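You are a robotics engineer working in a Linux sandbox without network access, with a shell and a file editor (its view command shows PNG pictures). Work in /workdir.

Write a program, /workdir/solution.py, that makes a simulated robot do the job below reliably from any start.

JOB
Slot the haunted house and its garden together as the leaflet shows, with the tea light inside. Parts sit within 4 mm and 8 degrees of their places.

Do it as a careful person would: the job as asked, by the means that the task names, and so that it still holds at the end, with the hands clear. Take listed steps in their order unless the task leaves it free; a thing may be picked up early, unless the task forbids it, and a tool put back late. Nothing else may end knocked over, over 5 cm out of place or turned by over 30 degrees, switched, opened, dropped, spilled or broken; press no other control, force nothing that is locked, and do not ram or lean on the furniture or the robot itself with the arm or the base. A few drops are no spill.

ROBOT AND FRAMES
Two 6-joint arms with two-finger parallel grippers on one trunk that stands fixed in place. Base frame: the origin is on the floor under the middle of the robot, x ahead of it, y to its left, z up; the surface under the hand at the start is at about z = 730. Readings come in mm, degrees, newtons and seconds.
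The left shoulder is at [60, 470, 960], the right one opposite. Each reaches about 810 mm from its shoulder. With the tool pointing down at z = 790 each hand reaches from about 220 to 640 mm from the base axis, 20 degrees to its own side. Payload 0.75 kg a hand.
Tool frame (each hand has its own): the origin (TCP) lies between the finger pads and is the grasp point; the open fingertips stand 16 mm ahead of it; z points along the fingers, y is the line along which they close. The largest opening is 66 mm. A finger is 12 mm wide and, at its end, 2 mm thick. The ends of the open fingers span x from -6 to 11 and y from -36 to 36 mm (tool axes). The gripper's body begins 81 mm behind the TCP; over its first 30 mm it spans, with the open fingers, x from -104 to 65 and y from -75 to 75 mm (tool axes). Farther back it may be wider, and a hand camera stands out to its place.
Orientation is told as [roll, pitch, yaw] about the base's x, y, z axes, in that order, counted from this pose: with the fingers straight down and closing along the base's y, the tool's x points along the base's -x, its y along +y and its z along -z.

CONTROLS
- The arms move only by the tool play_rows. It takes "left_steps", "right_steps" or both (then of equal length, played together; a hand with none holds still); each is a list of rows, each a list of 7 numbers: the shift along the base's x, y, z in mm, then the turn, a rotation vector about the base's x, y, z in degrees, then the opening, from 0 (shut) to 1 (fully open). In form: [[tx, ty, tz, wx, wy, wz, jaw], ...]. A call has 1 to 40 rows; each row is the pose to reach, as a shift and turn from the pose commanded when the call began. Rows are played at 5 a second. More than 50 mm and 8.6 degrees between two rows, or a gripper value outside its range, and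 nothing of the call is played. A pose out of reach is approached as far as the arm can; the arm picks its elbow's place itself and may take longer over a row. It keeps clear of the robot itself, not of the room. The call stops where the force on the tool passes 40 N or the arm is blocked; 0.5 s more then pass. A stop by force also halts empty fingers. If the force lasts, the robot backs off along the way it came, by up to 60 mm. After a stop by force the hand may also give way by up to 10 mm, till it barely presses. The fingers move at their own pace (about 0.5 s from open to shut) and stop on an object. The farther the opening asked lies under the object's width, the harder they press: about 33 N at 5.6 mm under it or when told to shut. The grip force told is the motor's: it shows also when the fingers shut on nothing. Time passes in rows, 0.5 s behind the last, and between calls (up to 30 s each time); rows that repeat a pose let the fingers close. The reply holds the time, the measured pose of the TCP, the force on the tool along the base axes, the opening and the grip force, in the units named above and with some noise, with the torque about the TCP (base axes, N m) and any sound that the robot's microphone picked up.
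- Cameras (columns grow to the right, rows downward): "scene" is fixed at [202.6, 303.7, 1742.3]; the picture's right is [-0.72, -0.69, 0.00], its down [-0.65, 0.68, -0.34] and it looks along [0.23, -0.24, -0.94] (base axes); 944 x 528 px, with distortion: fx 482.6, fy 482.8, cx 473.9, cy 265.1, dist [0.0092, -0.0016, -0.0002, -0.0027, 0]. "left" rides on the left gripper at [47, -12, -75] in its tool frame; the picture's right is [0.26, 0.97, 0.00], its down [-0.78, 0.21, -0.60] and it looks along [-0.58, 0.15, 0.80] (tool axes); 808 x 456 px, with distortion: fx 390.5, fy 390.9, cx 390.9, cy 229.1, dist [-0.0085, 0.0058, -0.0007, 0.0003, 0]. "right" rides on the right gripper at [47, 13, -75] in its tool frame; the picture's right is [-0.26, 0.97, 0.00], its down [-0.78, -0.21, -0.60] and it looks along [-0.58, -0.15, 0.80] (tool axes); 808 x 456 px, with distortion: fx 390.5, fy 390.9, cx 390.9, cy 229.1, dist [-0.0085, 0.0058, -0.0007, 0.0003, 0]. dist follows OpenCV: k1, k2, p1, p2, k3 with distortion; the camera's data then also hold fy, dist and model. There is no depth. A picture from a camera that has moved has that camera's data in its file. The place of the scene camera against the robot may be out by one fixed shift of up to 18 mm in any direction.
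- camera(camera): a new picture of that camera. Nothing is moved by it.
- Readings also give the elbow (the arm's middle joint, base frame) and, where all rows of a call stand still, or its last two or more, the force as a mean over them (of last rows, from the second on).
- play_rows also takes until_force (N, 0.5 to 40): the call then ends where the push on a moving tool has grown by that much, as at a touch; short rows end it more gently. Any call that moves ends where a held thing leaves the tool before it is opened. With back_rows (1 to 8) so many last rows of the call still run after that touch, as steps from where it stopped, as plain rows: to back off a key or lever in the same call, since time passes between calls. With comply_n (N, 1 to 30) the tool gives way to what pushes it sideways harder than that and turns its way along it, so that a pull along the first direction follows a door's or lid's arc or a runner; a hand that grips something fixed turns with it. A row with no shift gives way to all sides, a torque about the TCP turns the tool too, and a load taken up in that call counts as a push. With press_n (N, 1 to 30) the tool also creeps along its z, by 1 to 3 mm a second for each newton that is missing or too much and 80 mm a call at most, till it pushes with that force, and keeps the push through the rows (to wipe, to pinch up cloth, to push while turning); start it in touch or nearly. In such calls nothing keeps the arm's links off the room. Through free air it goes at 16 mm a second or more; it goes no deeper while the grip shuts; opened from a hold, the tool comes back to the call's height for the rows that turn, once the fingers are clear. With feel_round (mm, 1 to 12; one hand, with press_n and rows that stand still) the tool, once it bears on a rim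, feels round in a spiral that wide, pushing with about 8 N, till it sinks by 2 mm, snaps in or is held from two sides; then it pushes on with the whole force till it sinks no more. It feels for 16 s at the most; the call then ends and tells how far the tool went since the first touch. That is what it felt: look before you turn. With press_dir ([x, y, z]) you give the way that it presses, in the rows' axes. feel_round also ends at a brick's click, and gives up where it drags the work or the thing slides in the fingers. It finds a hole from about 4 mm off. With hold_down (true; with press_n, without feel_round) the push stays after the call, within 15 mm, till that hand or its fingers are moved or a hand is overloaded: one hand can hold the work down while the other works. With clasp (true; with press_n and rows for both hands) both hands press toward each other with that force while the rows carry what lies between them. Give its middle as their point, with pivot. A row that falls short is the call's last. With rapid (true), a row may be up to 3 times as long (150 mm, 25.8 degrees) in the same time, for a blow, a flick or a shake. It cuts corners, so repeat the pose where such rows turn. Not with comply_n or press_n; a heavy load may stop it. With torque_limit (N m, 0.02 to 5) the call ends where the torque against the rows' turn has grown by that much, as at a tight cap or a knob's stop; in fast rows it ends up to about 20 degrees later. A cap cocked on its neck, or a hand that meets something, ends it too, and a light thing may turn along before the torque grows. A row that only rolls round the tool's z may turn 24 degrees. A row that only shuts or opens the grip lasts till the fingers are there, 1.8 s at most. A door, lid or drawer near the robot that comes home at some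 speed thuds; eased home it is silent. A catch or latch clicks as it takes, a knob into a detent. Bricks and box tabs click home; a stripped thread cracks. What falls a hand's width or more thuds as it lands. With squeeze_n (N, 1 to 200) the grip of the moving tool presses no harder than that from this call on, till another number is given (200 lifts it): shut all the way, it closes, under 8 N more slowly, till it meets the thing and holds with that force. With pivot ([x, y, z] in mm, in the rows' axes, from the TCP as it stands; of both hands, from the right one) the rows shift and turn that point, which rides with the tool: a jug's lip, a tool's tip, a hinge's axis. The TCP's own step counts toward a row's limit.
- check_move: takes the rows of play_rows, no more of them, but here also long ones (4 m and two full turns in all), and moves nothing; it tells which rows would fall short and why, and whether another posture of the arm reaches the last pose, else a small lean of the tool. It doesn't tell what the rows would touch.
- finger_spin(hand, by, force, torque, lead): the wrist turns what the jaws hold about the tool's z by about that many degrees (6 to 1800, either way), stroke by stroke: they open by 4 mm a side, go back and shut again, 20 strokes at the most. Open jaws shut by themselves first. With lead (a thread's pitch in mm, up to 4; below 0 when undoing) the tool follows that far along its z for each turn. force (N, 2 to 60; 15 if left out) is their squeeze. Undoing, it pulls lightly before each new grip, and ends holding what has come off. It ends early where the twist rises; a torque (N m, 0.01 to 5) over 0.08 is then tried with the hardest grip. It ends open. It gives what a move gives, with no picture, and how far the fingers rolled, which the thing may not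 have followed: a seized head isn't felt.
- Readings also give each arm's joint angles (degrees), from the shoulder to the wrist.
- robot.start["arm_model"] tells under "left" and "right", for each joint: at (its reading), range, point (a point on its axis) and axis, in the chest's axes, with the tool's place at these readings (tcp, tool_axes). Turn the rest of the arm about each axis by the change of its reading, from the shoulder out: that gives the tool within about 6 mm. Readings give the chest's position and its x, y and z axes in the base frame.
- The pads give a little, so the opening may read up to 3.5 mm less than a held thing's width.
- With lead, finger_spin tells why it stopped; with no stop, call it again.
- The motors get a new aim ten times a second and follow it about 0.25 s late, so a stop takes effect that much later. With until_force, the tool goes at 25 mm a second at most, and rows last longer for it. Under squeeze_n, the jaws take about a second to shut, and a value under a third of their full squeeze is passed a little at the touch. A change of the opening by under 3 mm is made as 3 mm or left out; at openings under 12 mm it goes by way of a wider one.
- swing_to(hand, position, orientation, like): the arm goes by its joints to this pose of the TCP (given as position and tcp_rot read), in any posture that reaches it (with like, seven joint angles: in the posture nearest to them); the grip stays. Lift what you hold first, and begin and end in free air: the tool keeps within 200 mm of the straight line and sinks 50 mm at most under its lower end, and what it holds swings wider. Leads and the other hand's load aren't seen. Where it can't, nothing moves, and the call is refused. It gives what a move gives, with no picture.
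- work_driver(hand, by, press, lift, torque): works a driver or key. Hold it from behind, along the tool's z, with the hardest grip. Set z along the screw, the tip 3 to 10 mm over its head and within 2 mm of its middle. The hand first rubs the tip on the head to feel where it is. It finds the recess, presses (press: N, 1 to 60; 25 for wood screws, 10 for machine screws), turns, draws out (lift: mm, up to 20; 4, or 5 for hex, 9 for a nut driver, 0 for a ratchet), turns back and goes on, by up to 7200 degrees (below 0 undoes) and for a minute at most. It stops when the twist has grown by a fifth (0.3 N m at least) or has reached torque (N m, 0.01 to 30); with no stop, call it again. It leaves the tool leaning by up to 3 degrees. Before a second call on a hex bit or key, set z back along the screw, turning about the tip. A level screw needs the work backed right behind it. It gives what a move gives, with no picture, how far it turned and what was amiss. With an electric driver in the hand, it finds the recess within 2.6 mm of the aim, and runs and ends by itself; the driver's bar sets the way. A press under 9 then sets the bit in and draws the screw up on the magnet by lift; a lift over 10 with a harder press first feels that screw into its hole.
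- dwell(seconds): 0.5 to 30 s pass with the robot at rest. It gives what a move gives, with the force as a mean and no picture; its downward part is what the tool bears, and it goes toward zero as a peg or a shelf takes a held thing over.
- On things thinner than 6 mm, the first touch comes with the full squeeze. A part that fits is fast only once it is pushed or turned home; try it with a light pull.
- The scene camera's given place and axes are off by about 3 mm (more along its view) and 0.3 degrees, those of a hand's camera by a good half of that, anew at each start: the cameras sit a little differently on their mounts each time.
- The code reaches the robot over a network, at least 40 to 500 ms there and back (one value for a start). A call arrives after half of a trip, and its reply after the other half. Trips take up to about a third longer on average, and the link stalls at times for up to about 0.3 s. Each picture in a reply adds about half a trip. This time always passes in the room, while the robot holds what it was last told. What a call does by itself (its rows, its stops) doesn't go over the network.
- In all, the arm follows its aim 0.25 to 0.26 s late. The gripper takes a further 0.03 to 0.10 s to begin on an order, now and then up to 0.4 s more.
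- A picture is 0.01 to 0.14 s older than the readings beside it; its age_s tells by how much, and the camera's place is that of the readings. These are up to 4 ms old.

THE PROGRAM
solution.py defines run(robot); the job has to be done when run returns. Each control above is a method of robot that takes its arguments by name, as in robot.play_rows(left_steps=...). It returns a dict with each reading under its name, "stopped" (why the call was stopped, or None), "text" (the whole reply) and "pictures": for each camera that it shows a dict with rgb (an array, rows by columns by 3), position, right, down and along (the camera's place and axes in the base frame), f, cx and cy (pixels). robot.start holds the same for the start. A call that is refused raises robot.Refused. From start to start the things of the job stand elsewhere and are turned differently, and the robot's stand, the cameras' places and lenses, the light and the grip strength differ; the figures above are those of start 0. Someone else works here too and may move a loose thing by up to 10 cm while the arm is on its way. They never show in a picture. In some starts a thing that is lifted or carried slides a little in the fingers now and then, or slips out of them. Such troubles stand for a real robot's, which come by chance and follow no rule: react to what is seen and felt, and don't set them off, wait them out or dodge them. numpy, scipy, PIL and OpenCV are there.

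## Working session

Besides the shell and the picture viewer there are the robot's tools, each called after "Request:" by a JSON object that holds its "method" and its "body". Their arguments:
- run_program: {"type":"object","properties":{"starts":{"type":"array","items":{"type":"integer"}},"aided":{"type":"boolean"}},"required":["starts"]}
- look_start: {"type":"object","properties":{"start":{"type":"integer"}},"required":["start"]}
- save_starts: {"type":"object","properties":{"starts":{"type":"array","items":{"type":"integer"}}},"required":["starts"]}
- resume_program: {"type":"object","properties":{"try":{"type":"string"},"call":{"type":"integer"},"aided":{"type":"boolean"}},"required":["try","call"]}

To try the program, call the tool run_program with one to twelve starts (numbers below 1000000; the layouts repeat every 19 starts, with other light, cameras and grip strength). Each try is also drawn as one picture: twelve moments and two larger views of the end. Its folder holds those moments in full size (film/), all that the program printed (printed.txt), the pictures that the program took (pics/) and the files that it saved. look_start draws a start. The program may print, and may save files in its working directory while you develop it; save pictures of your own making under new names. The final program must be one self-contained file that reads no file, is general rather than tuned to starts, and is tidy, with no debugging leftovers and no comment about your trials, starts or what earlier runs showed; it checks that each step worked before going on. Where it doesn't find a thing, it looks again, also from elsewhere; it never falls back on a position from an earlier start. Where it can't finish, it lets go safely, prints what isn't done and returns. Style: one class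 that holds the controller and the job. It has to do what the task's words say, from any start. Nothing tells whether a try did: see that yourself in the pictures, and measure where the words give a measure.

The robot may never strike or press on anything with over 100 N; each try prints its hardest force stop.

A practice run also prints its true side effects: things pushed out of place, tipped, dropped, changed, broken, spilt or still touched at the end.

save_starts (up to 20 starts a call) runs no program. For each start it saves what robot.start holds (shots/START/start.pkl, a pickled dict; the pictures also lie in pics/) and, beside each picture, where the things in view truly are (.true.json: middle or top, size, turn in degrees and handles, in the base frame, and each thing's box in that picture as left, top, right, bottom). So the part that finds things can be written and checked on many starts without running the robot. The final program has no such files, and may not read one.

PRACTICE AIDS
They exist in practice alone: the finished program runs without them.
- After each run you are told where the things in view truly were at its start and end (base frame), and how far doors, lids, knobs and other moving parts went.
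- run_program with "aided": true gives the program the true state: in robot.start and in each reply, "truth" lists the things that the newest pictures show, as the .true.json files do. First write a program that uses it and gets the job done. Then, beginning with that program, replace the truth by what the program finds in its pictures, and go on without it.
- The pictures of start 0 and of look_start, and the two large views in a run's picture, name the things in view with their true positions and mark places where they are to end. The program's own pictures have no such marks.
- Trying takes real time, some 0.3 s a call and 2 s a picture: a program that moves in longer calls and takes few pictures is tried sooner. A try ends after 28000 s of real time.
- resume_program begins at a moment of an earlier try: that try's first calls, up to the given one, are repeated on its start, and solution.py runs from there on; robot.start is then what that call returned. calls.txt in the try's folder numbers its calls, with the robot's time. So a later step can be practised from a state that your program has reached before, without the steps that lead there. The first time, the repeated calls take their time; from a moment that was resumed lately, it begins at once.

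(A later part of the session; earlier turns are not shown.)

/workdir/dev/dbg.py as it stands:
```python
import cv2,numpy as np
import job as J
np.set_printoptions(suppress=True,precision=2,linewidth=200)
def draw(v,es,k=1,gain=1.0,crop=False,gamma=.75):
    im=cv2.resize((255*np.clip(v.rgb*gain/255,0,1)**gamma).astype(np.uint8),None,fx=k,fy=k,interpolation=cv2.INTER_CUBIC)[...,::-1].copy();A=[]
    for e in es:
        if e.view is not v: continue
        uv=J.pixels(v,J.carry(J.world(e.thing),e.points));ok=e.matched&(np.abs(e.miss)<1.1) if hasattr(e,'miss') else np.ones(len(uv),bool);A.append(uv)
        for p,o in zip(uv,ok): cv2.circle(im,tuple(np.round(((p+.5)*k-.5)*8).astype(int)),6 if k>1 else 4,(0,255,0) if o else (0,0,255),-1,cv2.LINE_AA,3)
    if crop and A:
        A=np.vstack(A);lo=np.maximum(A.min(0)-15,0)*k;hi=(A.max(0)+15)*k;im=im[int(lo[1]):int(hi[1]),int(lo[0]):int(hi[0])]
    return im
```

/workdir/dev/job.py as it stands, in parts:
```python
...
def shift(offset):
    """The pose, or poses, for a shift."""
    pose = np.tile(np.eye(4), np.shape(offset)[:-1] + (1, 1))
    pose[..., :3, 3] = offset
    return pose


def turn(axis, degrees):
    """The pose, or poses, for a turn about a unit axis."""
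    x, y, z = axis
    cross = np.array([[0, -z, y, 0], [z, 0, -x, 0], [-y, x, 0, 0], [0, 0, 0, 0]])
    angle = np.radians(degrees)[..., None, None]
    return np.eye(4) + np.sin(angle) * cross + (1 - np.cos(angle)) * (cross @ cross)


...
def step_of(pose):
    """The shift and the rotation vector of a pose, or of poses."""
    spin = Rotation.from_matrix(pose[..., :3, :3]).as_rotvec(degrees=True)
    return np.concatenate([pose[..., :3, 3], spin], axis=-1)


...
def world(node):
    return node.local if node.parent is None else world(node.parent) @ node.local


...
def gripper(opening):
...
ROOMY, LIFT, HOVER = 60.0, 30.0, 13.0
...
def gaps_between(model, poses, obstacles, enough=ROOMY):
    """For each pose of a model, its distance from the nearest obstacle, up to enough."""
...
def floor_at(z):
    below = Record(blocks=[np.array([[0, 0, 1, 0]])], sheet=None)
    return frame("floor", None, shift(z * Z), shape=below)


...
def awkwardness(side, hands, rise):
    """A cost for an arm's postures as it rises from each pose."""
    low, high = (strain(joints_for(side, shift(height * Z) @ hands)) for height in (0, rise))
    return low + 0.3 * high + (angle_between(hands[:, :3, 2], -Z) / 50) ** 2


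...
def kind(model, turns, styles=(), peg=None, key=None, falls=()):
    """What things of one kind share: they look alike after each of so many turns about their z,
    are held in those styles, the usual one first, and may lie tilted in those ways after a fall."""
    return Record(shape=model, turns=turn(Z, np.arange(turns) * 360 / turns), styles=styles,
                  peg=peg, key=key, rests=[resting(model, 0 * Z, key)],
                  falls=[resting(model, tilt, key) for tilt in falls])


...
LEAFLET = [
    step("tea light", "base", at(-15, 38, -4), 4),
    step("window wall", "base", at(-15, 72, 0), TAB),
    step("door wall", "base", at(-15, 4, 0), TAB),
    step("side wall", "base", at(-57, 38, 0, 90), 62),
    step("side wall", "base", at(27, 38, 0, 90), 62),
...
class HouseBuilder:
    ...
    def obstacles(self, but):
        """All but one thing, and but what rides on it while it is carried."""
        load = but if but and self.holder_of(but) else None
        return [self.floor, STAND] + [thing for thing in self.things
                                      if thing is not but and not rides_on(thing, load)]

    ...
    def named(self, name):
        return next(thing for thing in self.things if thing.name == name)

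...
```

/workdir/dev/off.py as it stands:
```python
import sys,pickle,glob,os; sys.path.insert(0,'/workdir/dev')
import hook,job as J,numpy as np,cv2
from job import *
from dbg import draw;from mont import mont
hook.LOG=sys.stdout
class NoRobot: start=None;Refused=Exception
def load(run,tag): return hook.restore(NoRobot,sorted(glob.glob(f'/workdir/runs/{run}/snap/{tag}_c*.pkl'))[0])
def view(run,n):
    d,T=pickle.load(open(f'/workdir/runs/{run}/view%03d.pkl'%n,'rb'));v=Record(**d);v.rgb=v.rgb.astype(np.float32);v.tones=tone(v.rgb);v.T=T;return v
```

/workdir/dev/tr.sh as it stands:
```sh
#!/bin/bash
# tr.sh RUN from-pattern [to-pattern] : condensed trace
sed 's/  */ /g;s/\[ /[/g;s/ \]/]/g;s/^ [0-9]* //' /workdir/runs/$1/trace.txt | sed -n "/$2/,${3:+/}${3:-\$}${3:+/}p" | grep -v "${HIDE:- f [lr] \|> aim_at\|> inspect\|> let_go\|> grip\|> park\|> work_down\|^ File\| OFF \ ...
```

View /workdir/pics/g.png

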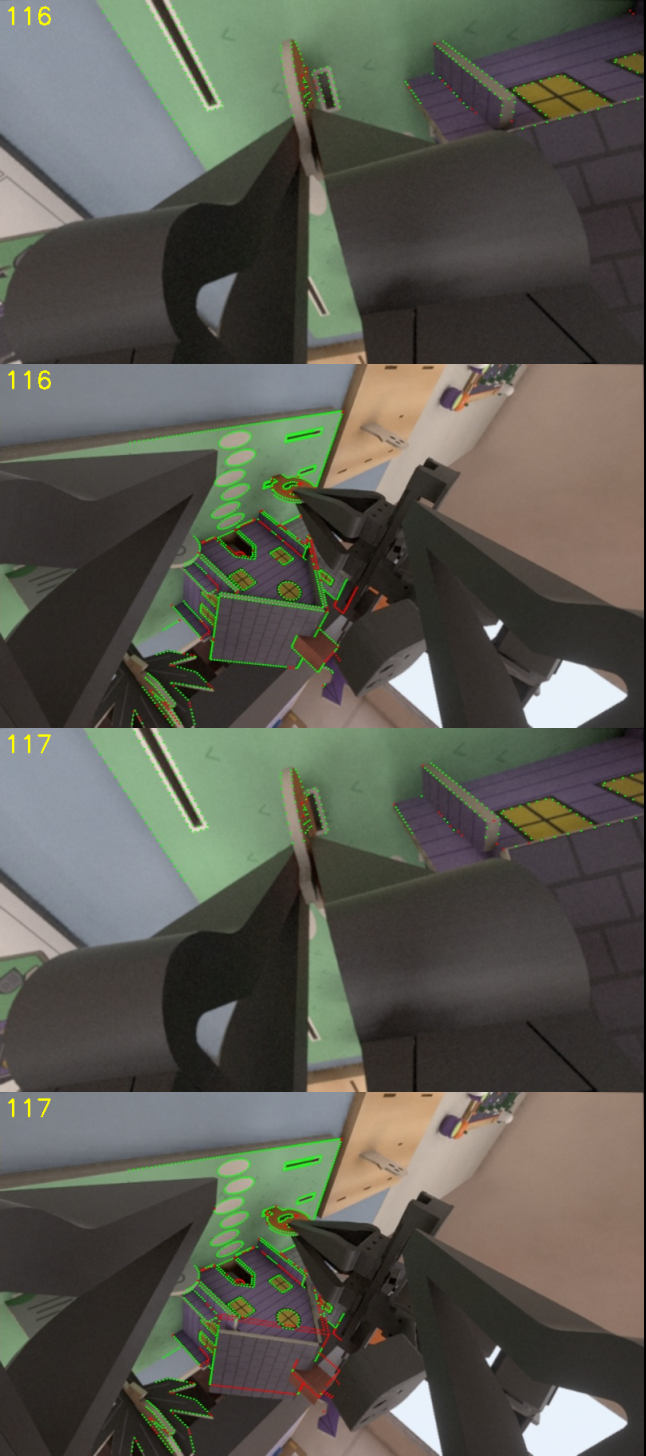

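```bash
cd /workdir && cat src/d_vision.py
```

```text
# -------------------------------------------------------------------- vision

TILE = 90.0
TONE_AXES = np.array([[0.7, 6.5, 0], [0.7, -6.5, -4.5], [0.7, 0, 4.5]], np.float32)


def tone(rgb):
    """Colour in units in which light and shade count for little."""
    return np.log(np.asarray(rgb, np.float32) + 22) @ TONE_AXES


def likeness(a, b):
    gap = a - b
    return np.fmax(0, np.square(4 / (4 + np.einsum("...k,...k", gap, gap))))


def lit(colours, rise):
    """The tones of faces whose normals point upward by that share."""
    return tone(colours * np.interp(rise, (-1, 0, 1), (0.42, 0.6, 1.0))[..., None])


def make_view(picture, pose, gain, robot_bodies):
    """A picture with its camera's frame, and with the blocks of the robot in that frame."""
    lens = np.array([[picture["f"], 0, picture["cx"]], [0, picture["fy"], picture["cy"]], Z])
    plain = cv2.undistort(np.asarray(picture["rgb"]), lens, np.array(picture["dist"], float))
    rgb = cv2.GaussianBlur(plain.astype(np.float32), (0, 0), 0.6) / np.float32(gain)
    return frame("view", None, pose, lens=lens, rgb=rgb, tones=tone(rgb),
                 size=np.array(rgb.shape[1::-1]), screens=screens_for(pose, robot_bodies))


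def screens_for(pose, robot_bodies):
    screens = [planes @ inverse(world(body)) @ pose
               for body in robot_bodies for planes in body.shape.blocks]
    return [planes for planes in screens if planes[:, 3].max() > 2]


def pixels(view, points):
    seen = carry(inverse(world(view)), points)
    depth = np.maximum(seen[..., 2:], 1e-3)
    return seen[..., :2] / depth * np.diag(view.lens)[:2] + view.lens[:2, 2]


def in_frame(view, spots, border=4):
    inside = (spots > border) & (spots < view.size - border)
    return inside[..., 0] & inside[..., 1]


def behind_block(eye, points, planes, margin):
    """Whether the lines from the eye to the points pass through a convex block."""
    start = planes[:, :3] @ eye + planes[:, 3] - margin
    end = planes[:, :3] @ points.T + (planes[:, 3:] - margin)
    front = start > 0
    hidden = (end[front] <= 0).all(0)
    with np.errstate(all="ignore"):
        share = start[:, None] / (start[:, None] - end[:, hidden])
    leave = np.where(end[~front][:, hidden] > 0, share[~front], 1).min(0, initial=1)
    hidden[hidden] = share[front].max(0, initial=0) < leave
    return hidden


def behind_sheet(eye, points, sheet, margin):
    hidden = np.zeros(len(points), bool)
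    for face in (-CARD / 2, CARD / 2):
        with np.errstate(all="ignore"):
            share = (face - eye[1]) / (points[:, 1] - eye[1])
            hit = eye + share[:, None] * (points - eye)
        short = (share > 0) & ((1 - share) * length(points - eye) > 0.6)
        hidden |= short & (on_sheet(sheet, hit[:, 0], hit[:, 2]) > -margin)
    return hidden


def hidden_by_things(eye, points, things, own=None):
    hidden, rays = np.zeros(len(points), bool), unit(points - eye)
    for thing in things:
        pose, model = world(thing), thing.shape
        to_middle = carry(pose, model.middle) - eye
        near = (rays @ to_middle) ** 2 > to_middle @ to_middle - (model.radius + 2) ** 2
        near &= ~hidden
        if near.any():
            back, margin = inverse(pose), -0.3 if thing is own else 0.7
            ends = carry(back, eye), carry(back, points[near])
            for planes in model.blocks:
                hidden[near] |= behind_block(*ends, planes, margin)
            if model.sheet is not None:
                hidden[near] |= behind_sheet(*ends, model.sheet, margin)
    return hidden


def hidden_by_robot(view, points):
    seen, hidden = carry(inverse(world(view)), points), np.zeros(len(points), bool)
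    for planes in view.screens:
        hidden |= behind_block(0 * Z, seen, planes, 0.5)
    return hidden


def expected_edges(view, thing, things, stride=1):
    """The edge points of a thing that a view should show, with the tones on both sides."""
    model, pose, camera, focal = thing.shape, world(thing), world(view), view.lens[0, 0]
    own, ahead, normals, breadths, colours = (values[::stride] for values in (
        model.points, model.along, model.normals, model.breadths, model.colours))
    points, to_eye = carry(pose, own), carry(inverse(pose), camera[:3, 3]) - own
    distance = length(to_eye)
    facing = np.einsum("nsk,nk->ns", normals, to_eye) / distance[:, None]
    wide = (facing > 0.06) & (facing * breadths * focal / distance[:, None] > 2.2)
    tones = np.where(wide[..., None], lit(colours, normals @ pose[2, :3]), np.nan)
    spots = pixels(view, points)
    along = pixels(view, carry(pose, own + ahead)) - spots
    stretch = length(along)
    keep = np.flatnonzero(
        ~np.isnan(tones).all((1, 2)) & (likeness(tones[:, 0], tones[:, 1]) < 0.7)
        & (stretch * distance / focal > 0.25) & in_frame(view, spots))
    keep = keep[~hidden_by_robot(view, points[keep])]
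    keep = keep[~hidden_by_things(camera[:3, 3], points[keep], things, thing)]
    return Record(view=view, thing=thing, points=own[keep], spots=spots[keep],
                  across=along[keep, ::-1] * (-1, 1) / stretch[keep, None],
                  tones=tones[keep].astype(np.float32), weight=np.minimum(1, stretch[keep]))


def sample(image, spots):
    spots = spots.astype(np.float32)
    return cv2.remap(image, spots[..., 0], spots[..., 1], cv2.INTER_LINEAR,
                     borderMode=cv2.BORDER_REPLICATE)


def contrast(tones, before, after):
    """How much better the tones on the two sides of an edge fit than they would if swapped."""
    left, right = tones[..., 0, :], tones[..., 1, :]
    known = np.maximum(1, (~np.isnan(tones[..., 0])).sum(-1))
    return (likeness(before, left) - likeness(after, left)
            + likeness(after, right) - likeness(before, right)) / known


def match_edges(edges, reach):
    """Seeks each edge point across its edge, up to so many pixels off."""
    offsets = np.arange(-reach - 1.5, reach + 1.6, 0.5)
    rgb = sample(edges.view.rgb, edges.spots[:, None] + edges.across[:, None] * offsets[:, None])
    tones, offsets = tone(rgb), offsets[3:-3]
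    slope = length(rgb[:, 4:-2] - rgb[:, 2:-4])
    peak = np.zeros(slope.shape, bool)
    peak[:, 1:-1] = (slope[:, 1:-1] >= slope[:, :-2]) & (slope[:, 1:-1] > slope[:, 2:])
    sides, own = (tones[:, :-6], tones[:, 6:]), np.nanmean(edges.tones, axis=1, keepdims=True)
    faint = (slope > 6) & (np.minimum(*(likeness(own, side) for side in sides)) > 0.6)
    score = peak * (slope > 3) * np.maximum(contrast(edges.tones[:, None], *sides),
                                            faint * (0.12 + slope / 600))
    best = np.clip((score * (1 - 0.3 * (offsets / reach) ** 2)).argmax(1), 1, len(offsets) - 2)
    rows = np.arange(len(best))
    before, top, after = (slope[rows, best + k] for k in (-1, 0, 1))
    fine = np.clip(0.25 * (before - after) / (before - 2 * top + after - 1e-6), -0.5, 0.5)
    edges.found = edges.spots + edges.across * (offsets[best] + fine)[:, None]
    edges.matched = score[rows, best] > 0.12


def evenly(count, most):
    return np.linspace(0, count - 1, min(most, count)).astype(int)


def edge_scores(view, spots, across, tones, gap):
    """How well edges fit at each of several sets of spots."""
    before, after = (sample(view.tones, spots + side * gap * across) for side in (-1, 1))
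    shown = in_frame(view, spots) & ~np.isnan(before[..., 0] + after[..., 0])
    return (contrast(tones, before, after) * shown).mean(-1)


def best_offset(view, edge_sets, reach):
    """The shift in the picture at which the expected edges fit best."""
    spots, across, tones = (np.concatenate([getattr(edges, key) for edges in edge_sets])
                            for key in ("spots", "across", "tones"))
    best, pitch, some = np.zeros(2), max(1.0, reach / 12), evenly(len(spots), 200)
    for span, step in ((reach, pitch), (pitch, 1.0))[:1 + (pitch > 1)]:
        offsets = best + grid(*[np.arange(-span, span + 0.1, step)] * 2)
        scores = edge_scores(view, spots[some] + offsets[:, None], across[some], tones[some],
                             1 + step / 2)
        best = offsets[scores.argmax()]
    return best


def edge_equations(edges, nodes):
    """How far each edge point misses, and how steps of the free frames would move it."""
    view, camera = edges.view, world(edges.view)
    points = carry(world(edges.thing), edges.points)
    seen = carry(inverse(camera), points)
    edges.miss = ((edges.found - pixels(view, points)) * edges.across).sum(1)
    across = edges.across * np.diag(view.lens)[:2]
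    pull = np.c_[across, -(across * seen[:, :2]).sum(1) / seen[:, 2]] / seen[:, 2:]
    slopes = np.zeros((len(points), len(nodes), 6))
    for k, node in enumerate(nodes):
        sign = rides_on(edges.thing, node) - rides_on(view, node)
        if sign:
            pose = world(node)
            local = pull @ camera[:3, :3].T @ pose[:3, :3]
            lever = np.radians(np.cross(carry(inverse(pose), points), local))
            slopes[:, k] = sign * np.c_[local, lever]
    return slopes.reshape(len(points), -1)


def fit(views, targets, things, free, search=0, reaches=(6, 4, 2.5, 2)):
    """Moves the free frames until the targets' edges lie on those in the views.

    free lists (frame, how far it may be out along and about its own axes).
    """
    nodes, starts = [node for node, _ in free], [node.local for node, _ in free]
    prior = np.concatenate([doubt for _, doubt in free]).astype(float) ** -2
    for stage, reach in enumerate(reaches):
        edge_sets = []
        for view in views:
            shown = [expected_edges(view, thing, things) for thing in targets]
            shown = [edges for edges in shown if len(edges.spots)]
            for _, group in itertools.groupby(shown, lambda edges: id(root_of(edges.thing))):
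                group = list(group)
                wide = search and not stage and sum(len(edges.spots) for edges in group) > 25
                offset = best_offset(view, group, search) if wide else 0
                for edges in group:
                    edges.spots = edges.spots + offset
                    match_edges(edges, reach)
            edge_sets += shown
        for repeat in range(4):
            scale = search if search and not stage and not repeat else max(0.5, reach / 4)
            gone = [step_of(inverse(start) @ node.local) for start, node in zip(starts, nodes)]
            information, pull = np.diag(prior), -prior * np.concatenate(gone)
            for edges in edge_sets:
                slopes = edge_equations(edges, nodes)
                weight = edges.matched * edges.weight / (1 + (edges.miss / scale) ** 2)
                information += slopes.T @ (slopes * weight[:, None])
                pull += slopes.T @ (weight * edges.miss)
            for node, step in zip(nodes, np.linalg.solve(information, pull).reshape(-1, 6)):
                node.local = node.local @ moved(step)
    return Record(edges=edge_sets, information=information)


def agreement(result, thing, view=None):
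    """How many of the expected edge points of a thing, or of all, a fit found, and their share."""
    hits = [edges.matched & (np.abs(edges.miss) < 1.1) for edges in result.edges
            if (thing is None or edges.thing is thing) and (view is None or edges.view is view)]
    count = sum(int(hit.sum()) for hit in hits)
    return count, count / max(1, sum(map(len, hits)))


def rating_of(result, thing):
    """From 0 to 1: how surely a fit of one thing has found it, and pinned it both ways."""
    count, share = agreement(result, thing)
    flat = world(thing)[:2, :3]
    pinned = np.linalg.eigvalsh(flat @ result.information[:3, :3] @ flat.T).min()
    return share * min(1, count / max(45, thing.shape.radius), pinned / 10)


def foreseen_doubt(view, targets, things, free):
    """How unsure the first free frame would be after a fit to a view, in mm."""
    information = np.diag(np.concatenate([doubt for _, doubt in free]).astype(float) ** -2)
    for thing in targets:
        edges = expected_edges(view, thing, things)
        if len(edges.spots):
            edges.found = edges.spots
            slopes = edge_equations(edges, [node for node, _ in free])
            information += slopes.T @ (slopes * edges.weight[:, None])
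    return np.sqrt(np.diag(inverse(information))[:6] @ (1, 1, 1, 0.4, 0.4, 0.4))


def without_robot(view):
    """The same view, blank where the robot is in the way."""
    spots = grid(*[np.arange(4, size, 8) for size in view.size[::-1]], [1])[:, (1, 0, 2)]
    hidden = hidden_by_robot(view, carry(world(view), 250 * unit(spots @ inverse(view.lens).T)))
    hidden = hidden.reshape(view.size[1] // 8, -1).astype(np.uint8)
    hidden = cv2.resize(hidden, view.size, interpolation=cv2.INTER_NEAREST)[..., None]
    tones = np.where(hidden, np.float32(np.nan), view.tones)
    return frame("view", None, world(view), lens=view.lens, size=view.size, tones=tones, screens=[])


def key_colour(colour, height, radius, share):
    """A colour that fills a share of the disc round a point on a thing's z axis."""
    return Record(colour=np.array(colour), point=height * Z, radius=radius, share=share)


def shows_key(view, poses, key):
    keyed = np.max([likeness(view.tones[::2, ::2], lit(key.colour, rise)) for rise in (0, 1)], 0)
    sums, points = cv2.integral(np.uint8(keyed > 0.55)), carry(poses, [key.point])[:, 0]
    spots = pixels(view, points)
    half = key.radius * view.lens[0, 0] / length(points - world(view)[:3, 3])[:, None]
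    (left, top), (right, bottom) = (
        (np.clip(spots + side * half, 0, view.size) / 2).astype(int).T for side in (-1, 1))
    count = sums[bottom, right] - sums[top, right] - sums[bottom, left] + sums[top, left]
    return count > key.share * half[:, 0] ** 2


def sightings(view, thing, things, tiles, attitudes, key):
    """The likeliest pose of a thing on each tile and in each attitude, with its score."""
    view, model, found = without_robot(view), thing.shape, []
    pitch, stride = max(3.0, model.radius / 25), 1 + len(model.points) // 250
    shifts = grid(*[np.arange(-TILE / 2, TILE / 2 + 1, pitch)] * 2, [0])
    places = np.asarray(tiles)[:, None] + shifts
    middles = places + carry(attitudes[0], model.middle)
    vacancies = in_frame(view, pixels(view, middles), -model.radius / 2)
    if key:
        vacancies[vacancies] = shows_key(view, shift(places[vacancies]) @ attitudes[0], key)
    for other in things:
        least = 0 if other.name in BOARDS else 3
        vacancies[vacancies] = distance_to(
            other.shape, carry(inverse(world(other)), middles[vacancies])) > least
    for own, vacant in zip(places, vacancies):
        centre = own[vacant].mean(0) if vacant.any() else None
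        for attitude in attitudes if vacant.any() else ():
            thing.local = shift(centre) @ attitude
            edges = expected_edges(view, thing, things + [thing], stride)
            if len(edges.spots) * stride > 20:
                gap = 0.5 + 0.7 * pitch * view.lens[0, 0] / length(centre - view.local[:3, 3])
                kept = own[vacant]
                for count, most in ((14, 50), (70, 1))[len(kept) < 70:]:
                    some = evenly(len(edges.spots), count)
                    spots = pixels(view, carry(attitude, edges.points[some]) + kept[:, None])
                    scores = edge_scores(view, spots, edges.across[some], edges.tones[some], gap)
                    kept = kept[np.argsort(-scores)[:most]]
                found.append((scores.max() * np.sqrt(edges.weight.sum()), shift(kept[0]) @ attitude))
    return sorted(found, key=lambda sighting: -sighting[0])
```

```bash
cd /workdir && HIDE="> aim_at\|> let_go\|> park\|^ File\| grip [lr]\| OFF " W=190 dev/tr.sh 024_start57 "TASK 10 " "thud" | head -30; echo; grep -a -A2 "> lift" runs/02[34]*/trace.txt | grep -a " M[0-9]* " | sed 's/  */ /g;s/\[ /[/g' | awk -F'[' '{print $3}' | tr -d ']' | awk 'NF==6{z=$3<0?-$3:$3; a=$4<0?-$4:$4; b=$5<0?-$5:$5; if(z>1.5||a>0.8||b>0.8||$1>3||$1<-3||$2>3||$2<-3)print; n++}END{print n}'
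```

```text
c466 TASK 10 brown tree cpu 139
c466 > set_part brown tree
c466 > keep_track brown tree
c466 > inspect brown tree
c467 f r 22 miss [-0.3 -0.6 -0.8] [0.01 0.05 0.02 0.36 -0.02 -0.17] q [24 26 123 -142 35 15] F [-0.8, -0.5, 2.0] w 66.1
c468 M113 ok [169] 417/0.90 | brown tree 208/0.89 [0.7 -1.3 1. 0.9 -0.4 0.6] | rack 132/1.00 [2.4 1. 0.2 0.1 -0.4 -0.2]
c468 > advance brown tree brown tree
c468 PLAN brown tree right straight 10.8 tcp [33. 0. 74.] dir [-0.77 0. -0.64]
c472 f r 48 miss [1.1 -1.9 1.1] [-0.15 -0.09 -0.15 -0.16 -0.06 -0.07] q [-5 57 52 50 82 72] F [1.0, -0.7, 1.5] w 19.2
c473 M114 ok [170] 324/0.79 | brown tree 106/0.63 [-0.2 3.1 0.1 1. -0.2 -0.5] | rack 74/1.00 [-2.6 -0.3 0.3 0. 0.1 0.2]
c474 f r 11 miss [-0.4 0.7 -0.6] [0.05 0.21 -0.22 0.05 0.23 -0.05] q [-1 59 54 52 78 72] F [-0.8, -0.2, 2.2] w 19.2
c475 > lift right rack
c476 f r 22 miss [-2.3 -2.2 -8.8] [-0.02 0.43 0.47 -0.84 -0.38 -0.85] q [-1 57 54 51 80 74] F [2.4, 0.5, -6.8] w 2.1
c477 M115 BAD [171] 85/0.40 | rack 34/0.53 [0. 0. 0. -0. 0. -0.]
c477 > inspect rack
c479 f l 16 miss [0.7 -0.3 1.6] [0.02 0. -0.31 -0.45 0.13 0.88] q [55 54 47 26 37 52] F [-4.9, 6.7, 0.7] w 66.1
c480 M116 ok [172] 435/0.65 | rack 234/0.67 [5.2 -6.6 12.5 -4.5 -1.4 1.7]
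c480 > seat right brown tree
c481 f l 24 miss [0.4 -0.3 -1.5] [0.04 0.44 -0.15 -0.02 0.21 0.2] q [26 -11 106 0 85 26] F [3.7, -2.0, 2.2] w 66.1
c482 ODD play_rows {'heard': 'thud'}

-0.2 0.2 2.7 0.3 0. 0.1
0.6 -3.2 0.7 -0.1 -0.1 0.1
-0. 0.4 1.7 0.1 0.4 -0. 
207
```

```bash
cd /workdir && HIDE="> aim_at\|> let_go\|> park\|^ File\| grip [lr]\| OFF \| f [lr] " W=190 dev/tr.sh 024_start69 "TASK 8 " | head -60; grep -a " T " runs/024_start69/trace.txt | sed 's/  */ /g' | grep "rack\|cap\|base\|leaflet\|tree"
```

```text
c344 TASK 8 cap cpu 130
c344 > set_part cap
c344 > keep_track cap
c344 > inspect cap
c346 M81 ok [118] 133/0.84 | cap 133/0.84 [2. 1.4 1.2 0.6 -0.6 1.7]
c346 > advance cap cap
c346 PLAN cap left straight inf tcp [2. 0. 16.] dir [0. 0. -1.]
c346 PLAN cap left straight inf tcp [2. 0. 16.] dir [0. 0. -1.]
c346 PLAN cap left straight inf tcp [2. 0. 16.] dir [0. 0. -1.]
c346 PLAN cap left straight inf tcp [2. 0. 16.] dir [0. 0. -1.]
c346 ! advance no grasp takes the cap to its place
c346 > recover cap
c351 > keep_track cap
c351 > inspect cap
c353 M82 ok [119] 149/0.98 | cap 149/0.98 [1.2 -1. 0.7 0.6 0.3 0.1]
c353 > advance cap cap
c353 PLAN cap left straight inf tcp [2. 0. 16.] dir [0. 0. -1.]
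c353 PLAN cap left straight inf tcp [2. 0. 16.] dir [0. 0. -1.]
c353 PLAN cap left straight inf tcp [2. 0. 16.] dir [0. 0. -1.]
c353 PLAN cap left straight inf tcp [2. 0. 16.] dir [0. 0. -1.]
c353 ! advance no grasp takes the cap to its place
c353 > recover cap
c357 > keep_track cap
c357 > inspect cap
c359 M83 ok [120] 106/0.79 | cap 106/0.79 [-0.2 -1. 0.5 -0.5 0.5 0.2]
c359 > advance cap cap
c359 PLAN cap left straight inf tcp [2. 0. 16.] dir [0. 0. -1.]
c359 PLAN cap left straight inf tcp [2. 0. 16.] dir [0. 0. -1.]
c359 PLAN cap right stopover 29.0 tcp [-4. 0. 18.] dir [0.57 0. -0.82]
c359 PLAN cap left straight inf tcp [2. 0. 16.] dir [0. 0. -1.]
c359 > drag rack
c359 > keep_track rack
c359 > inspect rack
c361 M84 ok [121] 708/0.73 | rack 277/0.99 [-0.2 0.4 0.2 -0.3 -0.3 0.2]
c364 M85 ok [122] 229/0.86 | ghost 22/0.76 [-0.9 -0. -1.3 0. -0.1 0.2] | rack 39/1.00 [-1.1 -0.9 -0.8 -0.1 -0. 0.]
c368 M86 ok [123] 156/0.60 | rack 37/0.97 [3.3 -0.2 0.2 0.3 -0.2 2.1]
c370 M87 ok [124] 186/0.76 | rack 36/0.80 [0.3 0.6 0.1 -0.1 -0.1 1.]
c373 > keep_track rack
c373 > inspect rack
c376 M88 ok [125] 799/0.84 | rack 268/0.97 [-0.3 1.1 -0.6 -0.2 0.4 0.]
c376 > keep_track cap
c376 > inspect cap
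c379 M89 ok [126] 122/0.88 | cap 122/0.88 [-1.1 2.4 -1.6 0.5 -0.3 -0.]
c379 > advance cap cap
c379 PLAN cap left straight inf tcp [2. 0. 16.] dir [0. 0. -1.]
c379 PLAN cap left straight inf tcp [2. 0. 16.] dir [0. 0. -1.]
c379 PLAN cap left straight inf tcp [2. 0. 16.] dir [0. 0. -1.]
c379 PLAN cap left straight inf tcp [2. 0. 16.] dir [0. 0. -1.]
c379 ! advance no grasp takes the cap to its place
c379 > recover cap
c383 > keep_track cap
c383 > inspect cap
c385 M90 ok [127] 151/0.96 | cap 151/0.96 [0.5 -0.3 -0.5 -0.6 -0.5 -0.3]
c385 > advance cap cap
c385 PLAN cap left straight inf tcp [2. 0. 16.] dir [0. 0. -1.]
c385 PLAN cap left straight inf tcp [2. 0. 16.] dir [0. 0. -1.]
c385 PLAN cap left straight inf tcp [2. 0. 16.] dir [0. 0. -1.]
c385 PLAN cap left straight inf tcp [2. 0. 16.] dir [0. 0. -1.]
c385 ! advance no grasp takes the cap to its place
 198 c63 T base [469.8 49.6 752.3 -0. -0. -92.9]
 198 c63 T leaflet [649.4 33. 737.3 -0.3 -0.2 -3.2]
 198 c63 T rack [ 522.6 -252. 752.1 -0.2 -0.3 -3.1]
 198 c63 T brown tree [ 582.3 -305.8 744.2 -0.1 0. 86.7]
 198 c63 T black tree [ 588.1 -191.3 753.5 -0.4 -0.6 86.8]
 198 c63 T cap [ 657.5 -211.5 752.7 -0.6 -0.1 6.9]
 198 c63 T rack [552.2 344.2 752.4 1.1 -0.3 -2.6]
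```

View /workdir/runs/024_start69/film.png

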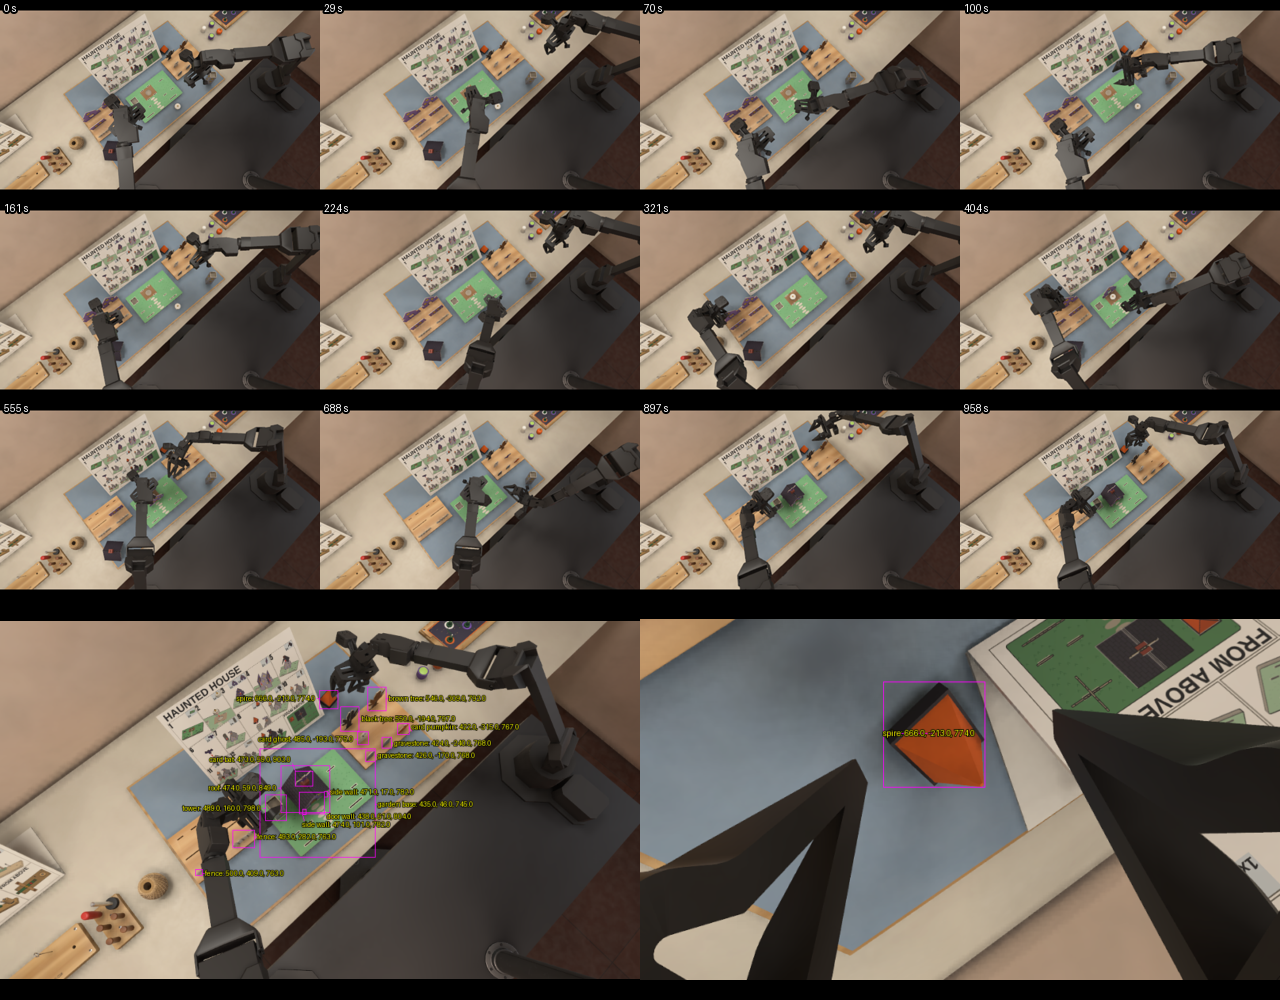

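```bash
cd /workdir && ls runs/024_start69/snap | tr '\n' ' '; cat > /tmp/a.py <<'E'
import sys;sys.path.insert(0,'/workdir/dev')
from off import *
for tag in ('t08','end'):
    b=load('024_start69',tag);task=LEAFLET[8];part=b.named('cap');arm=b.arms[1]
    for t in b.things:
        if t.name in('cap','leaflet','rack','black tree','brown tree'): print(t.name,step_of(world(t)).round(1))
    st=part.kind.styles[0];print(len(st.grasps),st.opening)
    rows=[]
    for yaw in range(0,360,90):
      for give in (0,-14,14):
        hands=world(part)@turn(Z,yaw+give)@st.grasps
        aw=awkwardness('right',hands,LIFT)
        for k in np.flatnonzero(np.isfinite(aw)):
            obs=[floor_at(b.mat)]+b.obstacles(part)[1:]
            hs=shift(np.array([0,15,30])[:,None]*Z)@hands[k]
            g=[(round(gaps_between(gripper(st.opening),hs,[o],12).min(),1),o.name) for o in obs]
            rows.append((min(g)[0],yaw,give,hands[k][:3,2].round(2),st.grasps[k][2,3].round(),aw[k].round(1),sorted(g)[:3]))
    rows.sort(key=lambda r:-r[0])
    for r in rows[:10]: print(r)
E
python3 /tmp/a.py | sed 's/np.float64//g'
```

```text
cal_c43.pkl end_c385.pkl r08_c346.pkl r08_c353.pkl r08_c379.pkl r08_c385.pkl t00_c63.pkl t01_c106.pkl t02_c139.pkl t03_c193.pkl t04_c220.pkl t05_c247.pkl t06_c275.pkl t07_c308.pkl t08_c344.pkl leaflet [649.4  33.  737.3  -0.3  -0.2  -3.2]
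rack [ 522.4 -251.   754.6    0.2   -0.1   -3.5]
brown tree [ 581.7 -305.2  746.1    0.4   -0.1   86.3]
black tree [ 588.4 -190.7  756.1    0.1   -0.7   86.3]
cap [ 657.5 -211.5  752.7   -0.6   -0.1    6.9]
rack [552.  345.7 752.9   0.3  -0.2  -2.9]
144 59
((-1.2), 0, 14, array([ 0.54,  0.2 , -0.82]), (16.0), (1.7), [((-1.2), 'black tree'), ((-0.1), 'leaflet'), ((1.4), 'brown tree')])
((-1.2), 0, 14, array([ 0.54,  0.2 , -0.82]), (18.0), (1.7), [((-1.2), 'black tree'), ((-0.1), 'leaflet'), ((2.2), 'brown tree')])
((-1.2), 180, 14, array([ 0.6 ,  0.22, -0.77]), (12.0), (8.9), [((-1.2), 'black tree'), ((-1.2), 'brown tree'), ((0.0), 'leaflet')])
((-1.2), 180, 14, array([ 0.6 ,  0.22, -0.77]), (14.0), (8.7), [((-1.2), 'black tree'), ((-1.2), 'brown tree'), ((0.0), 'leaflet')])
((-1.4), 0, 14, array([ 0.6 ,  0.22, -0.77]), (15.0), (6.0), [((-1.4), 'black tree'), ((-0.0), 'leaflet'), ((1.6), 'brown tree')])
((-1.8), 0, 0, array([ 0.81,  0.09, -0.57]), (16.0), (3.5), [((-1.8), 'rack'), ((-1.4), 'leaflet'), ((-1.2), 'black tree')])
((-2.0), 0, 14, array([ 0.4 ,  0.14, -0.91]), (16.0), (2.0), [((-2.0), 'black tree'), ((-1.0), 'leaflet'), ((0.9), 'brown tree')])
((-2.0), 0, 14, array([ 0.6 ,  0.22, -0.77]), (17.0), (5.7), [((-2.0), 'black tree'), ((-0.0), 'leaflet'), ((1.0), 'brown tree')])
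((-2.0), 0, 14, array([ 0.4 ,  0.14, -0.91]), (18.0), (2.0), [((-2.0), 'black tree'), ((-0.4), 'leaflet'), ((0.2), 'brown tree')])
((-2.3), 0, 14, array([ 0.47,  0.17, -0.87]), (18.0), (1.5), [((-2.3), 'black tree'), ((-0.2), 'leaflet'), ((1.2), 'brown tree')])
leaflet [649.4  33.  737.3  -0.3  -0.2  -3.2]
rack [ 480.7 -253.1  753.7   -0.3   -0.3   -1.6]
brown tree [ 541.8 -305.4  745.8   -0.1    0.1   88.1]
black tree [ 544.7 -190.7  755.    -0.4   -0.5   88.2]
cap [ 659.7 -209.9  753.1    0.1   -0.7    8.6]
rack [552.  345.7 752.9   0.3  -0.2  -2.9]
144 59
((-1.4), 0, 14, array([ 0.6 ,  0.25, -0.76]), (17.0), (7.2), [((-1.4), 'leaflet'), ((2.1), 'black tree'), ((11.1), 'brown tree')])
((-1.5), 0, 14, array([ 0.6 ,  0.25, -0.76]), (15.0), (7.5), [((-1.5), 'leaflet'), ((2.7), 'black tree'), ((9.2), 'floor')])
((-1.6), 0, 14, array([ 0.54,  0.22, -0.81]), (16.0), (1.9), [((-1.6), 'leaflet'), ((4.1), 'black tree'), ((9.3), 'floor')])
((-1.6), 0, 14, array([ 0.54,  0.22, -0.81]), (18.0), (1.9), [((-1.6), 'leaflet'), ((3.1), 'black tree'), ((11.3), 'floor')])
((-1.7), 0, 14, array([ 0.47,  0.19, -0.86]), (16.0), (1.6), [((-1.7), 'leaflet'), ((4.8), 'black tree'), ((9.5), 'floor')])
((-1.7), 0, 14, array([ 0.47,  0.19, -0.86]), (18.0), (1.5), [((-1.7), 'leaflet'), ((5.6), 'black tree'), ((11.5), 'floor')])
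((-1.7), 0, 14, array([ 0.4 ,  0.16, -0.9 ]), (18.0), (2.0), [((-1.7), 'leaflet'), ((10.5), 'black tree'), ((11.7), 'floor')])
((-1.9), 0, 14, array([ 0.4 ,  0.16, -0.9 ]), (16.0), (2.0), [((-1.9), 'leaflet'), ((9.7), 'floor'), ((10.5), 'black tree')])
((-1.9), 0, 14, array([ 0.33,  0.13, -0.94]), (18.0), (3.3), [((-1.9), 'leaflet'), ((12.0), 'base'), ((12.0), 'bat')])
((-2.9), 0, 14, array([ 0.33,  0.13, -0.94]), (16.0), (3.5), [((-2.9), 'leaflet'), ((10.0), 'floor'), ((12.0), 'base')])
```

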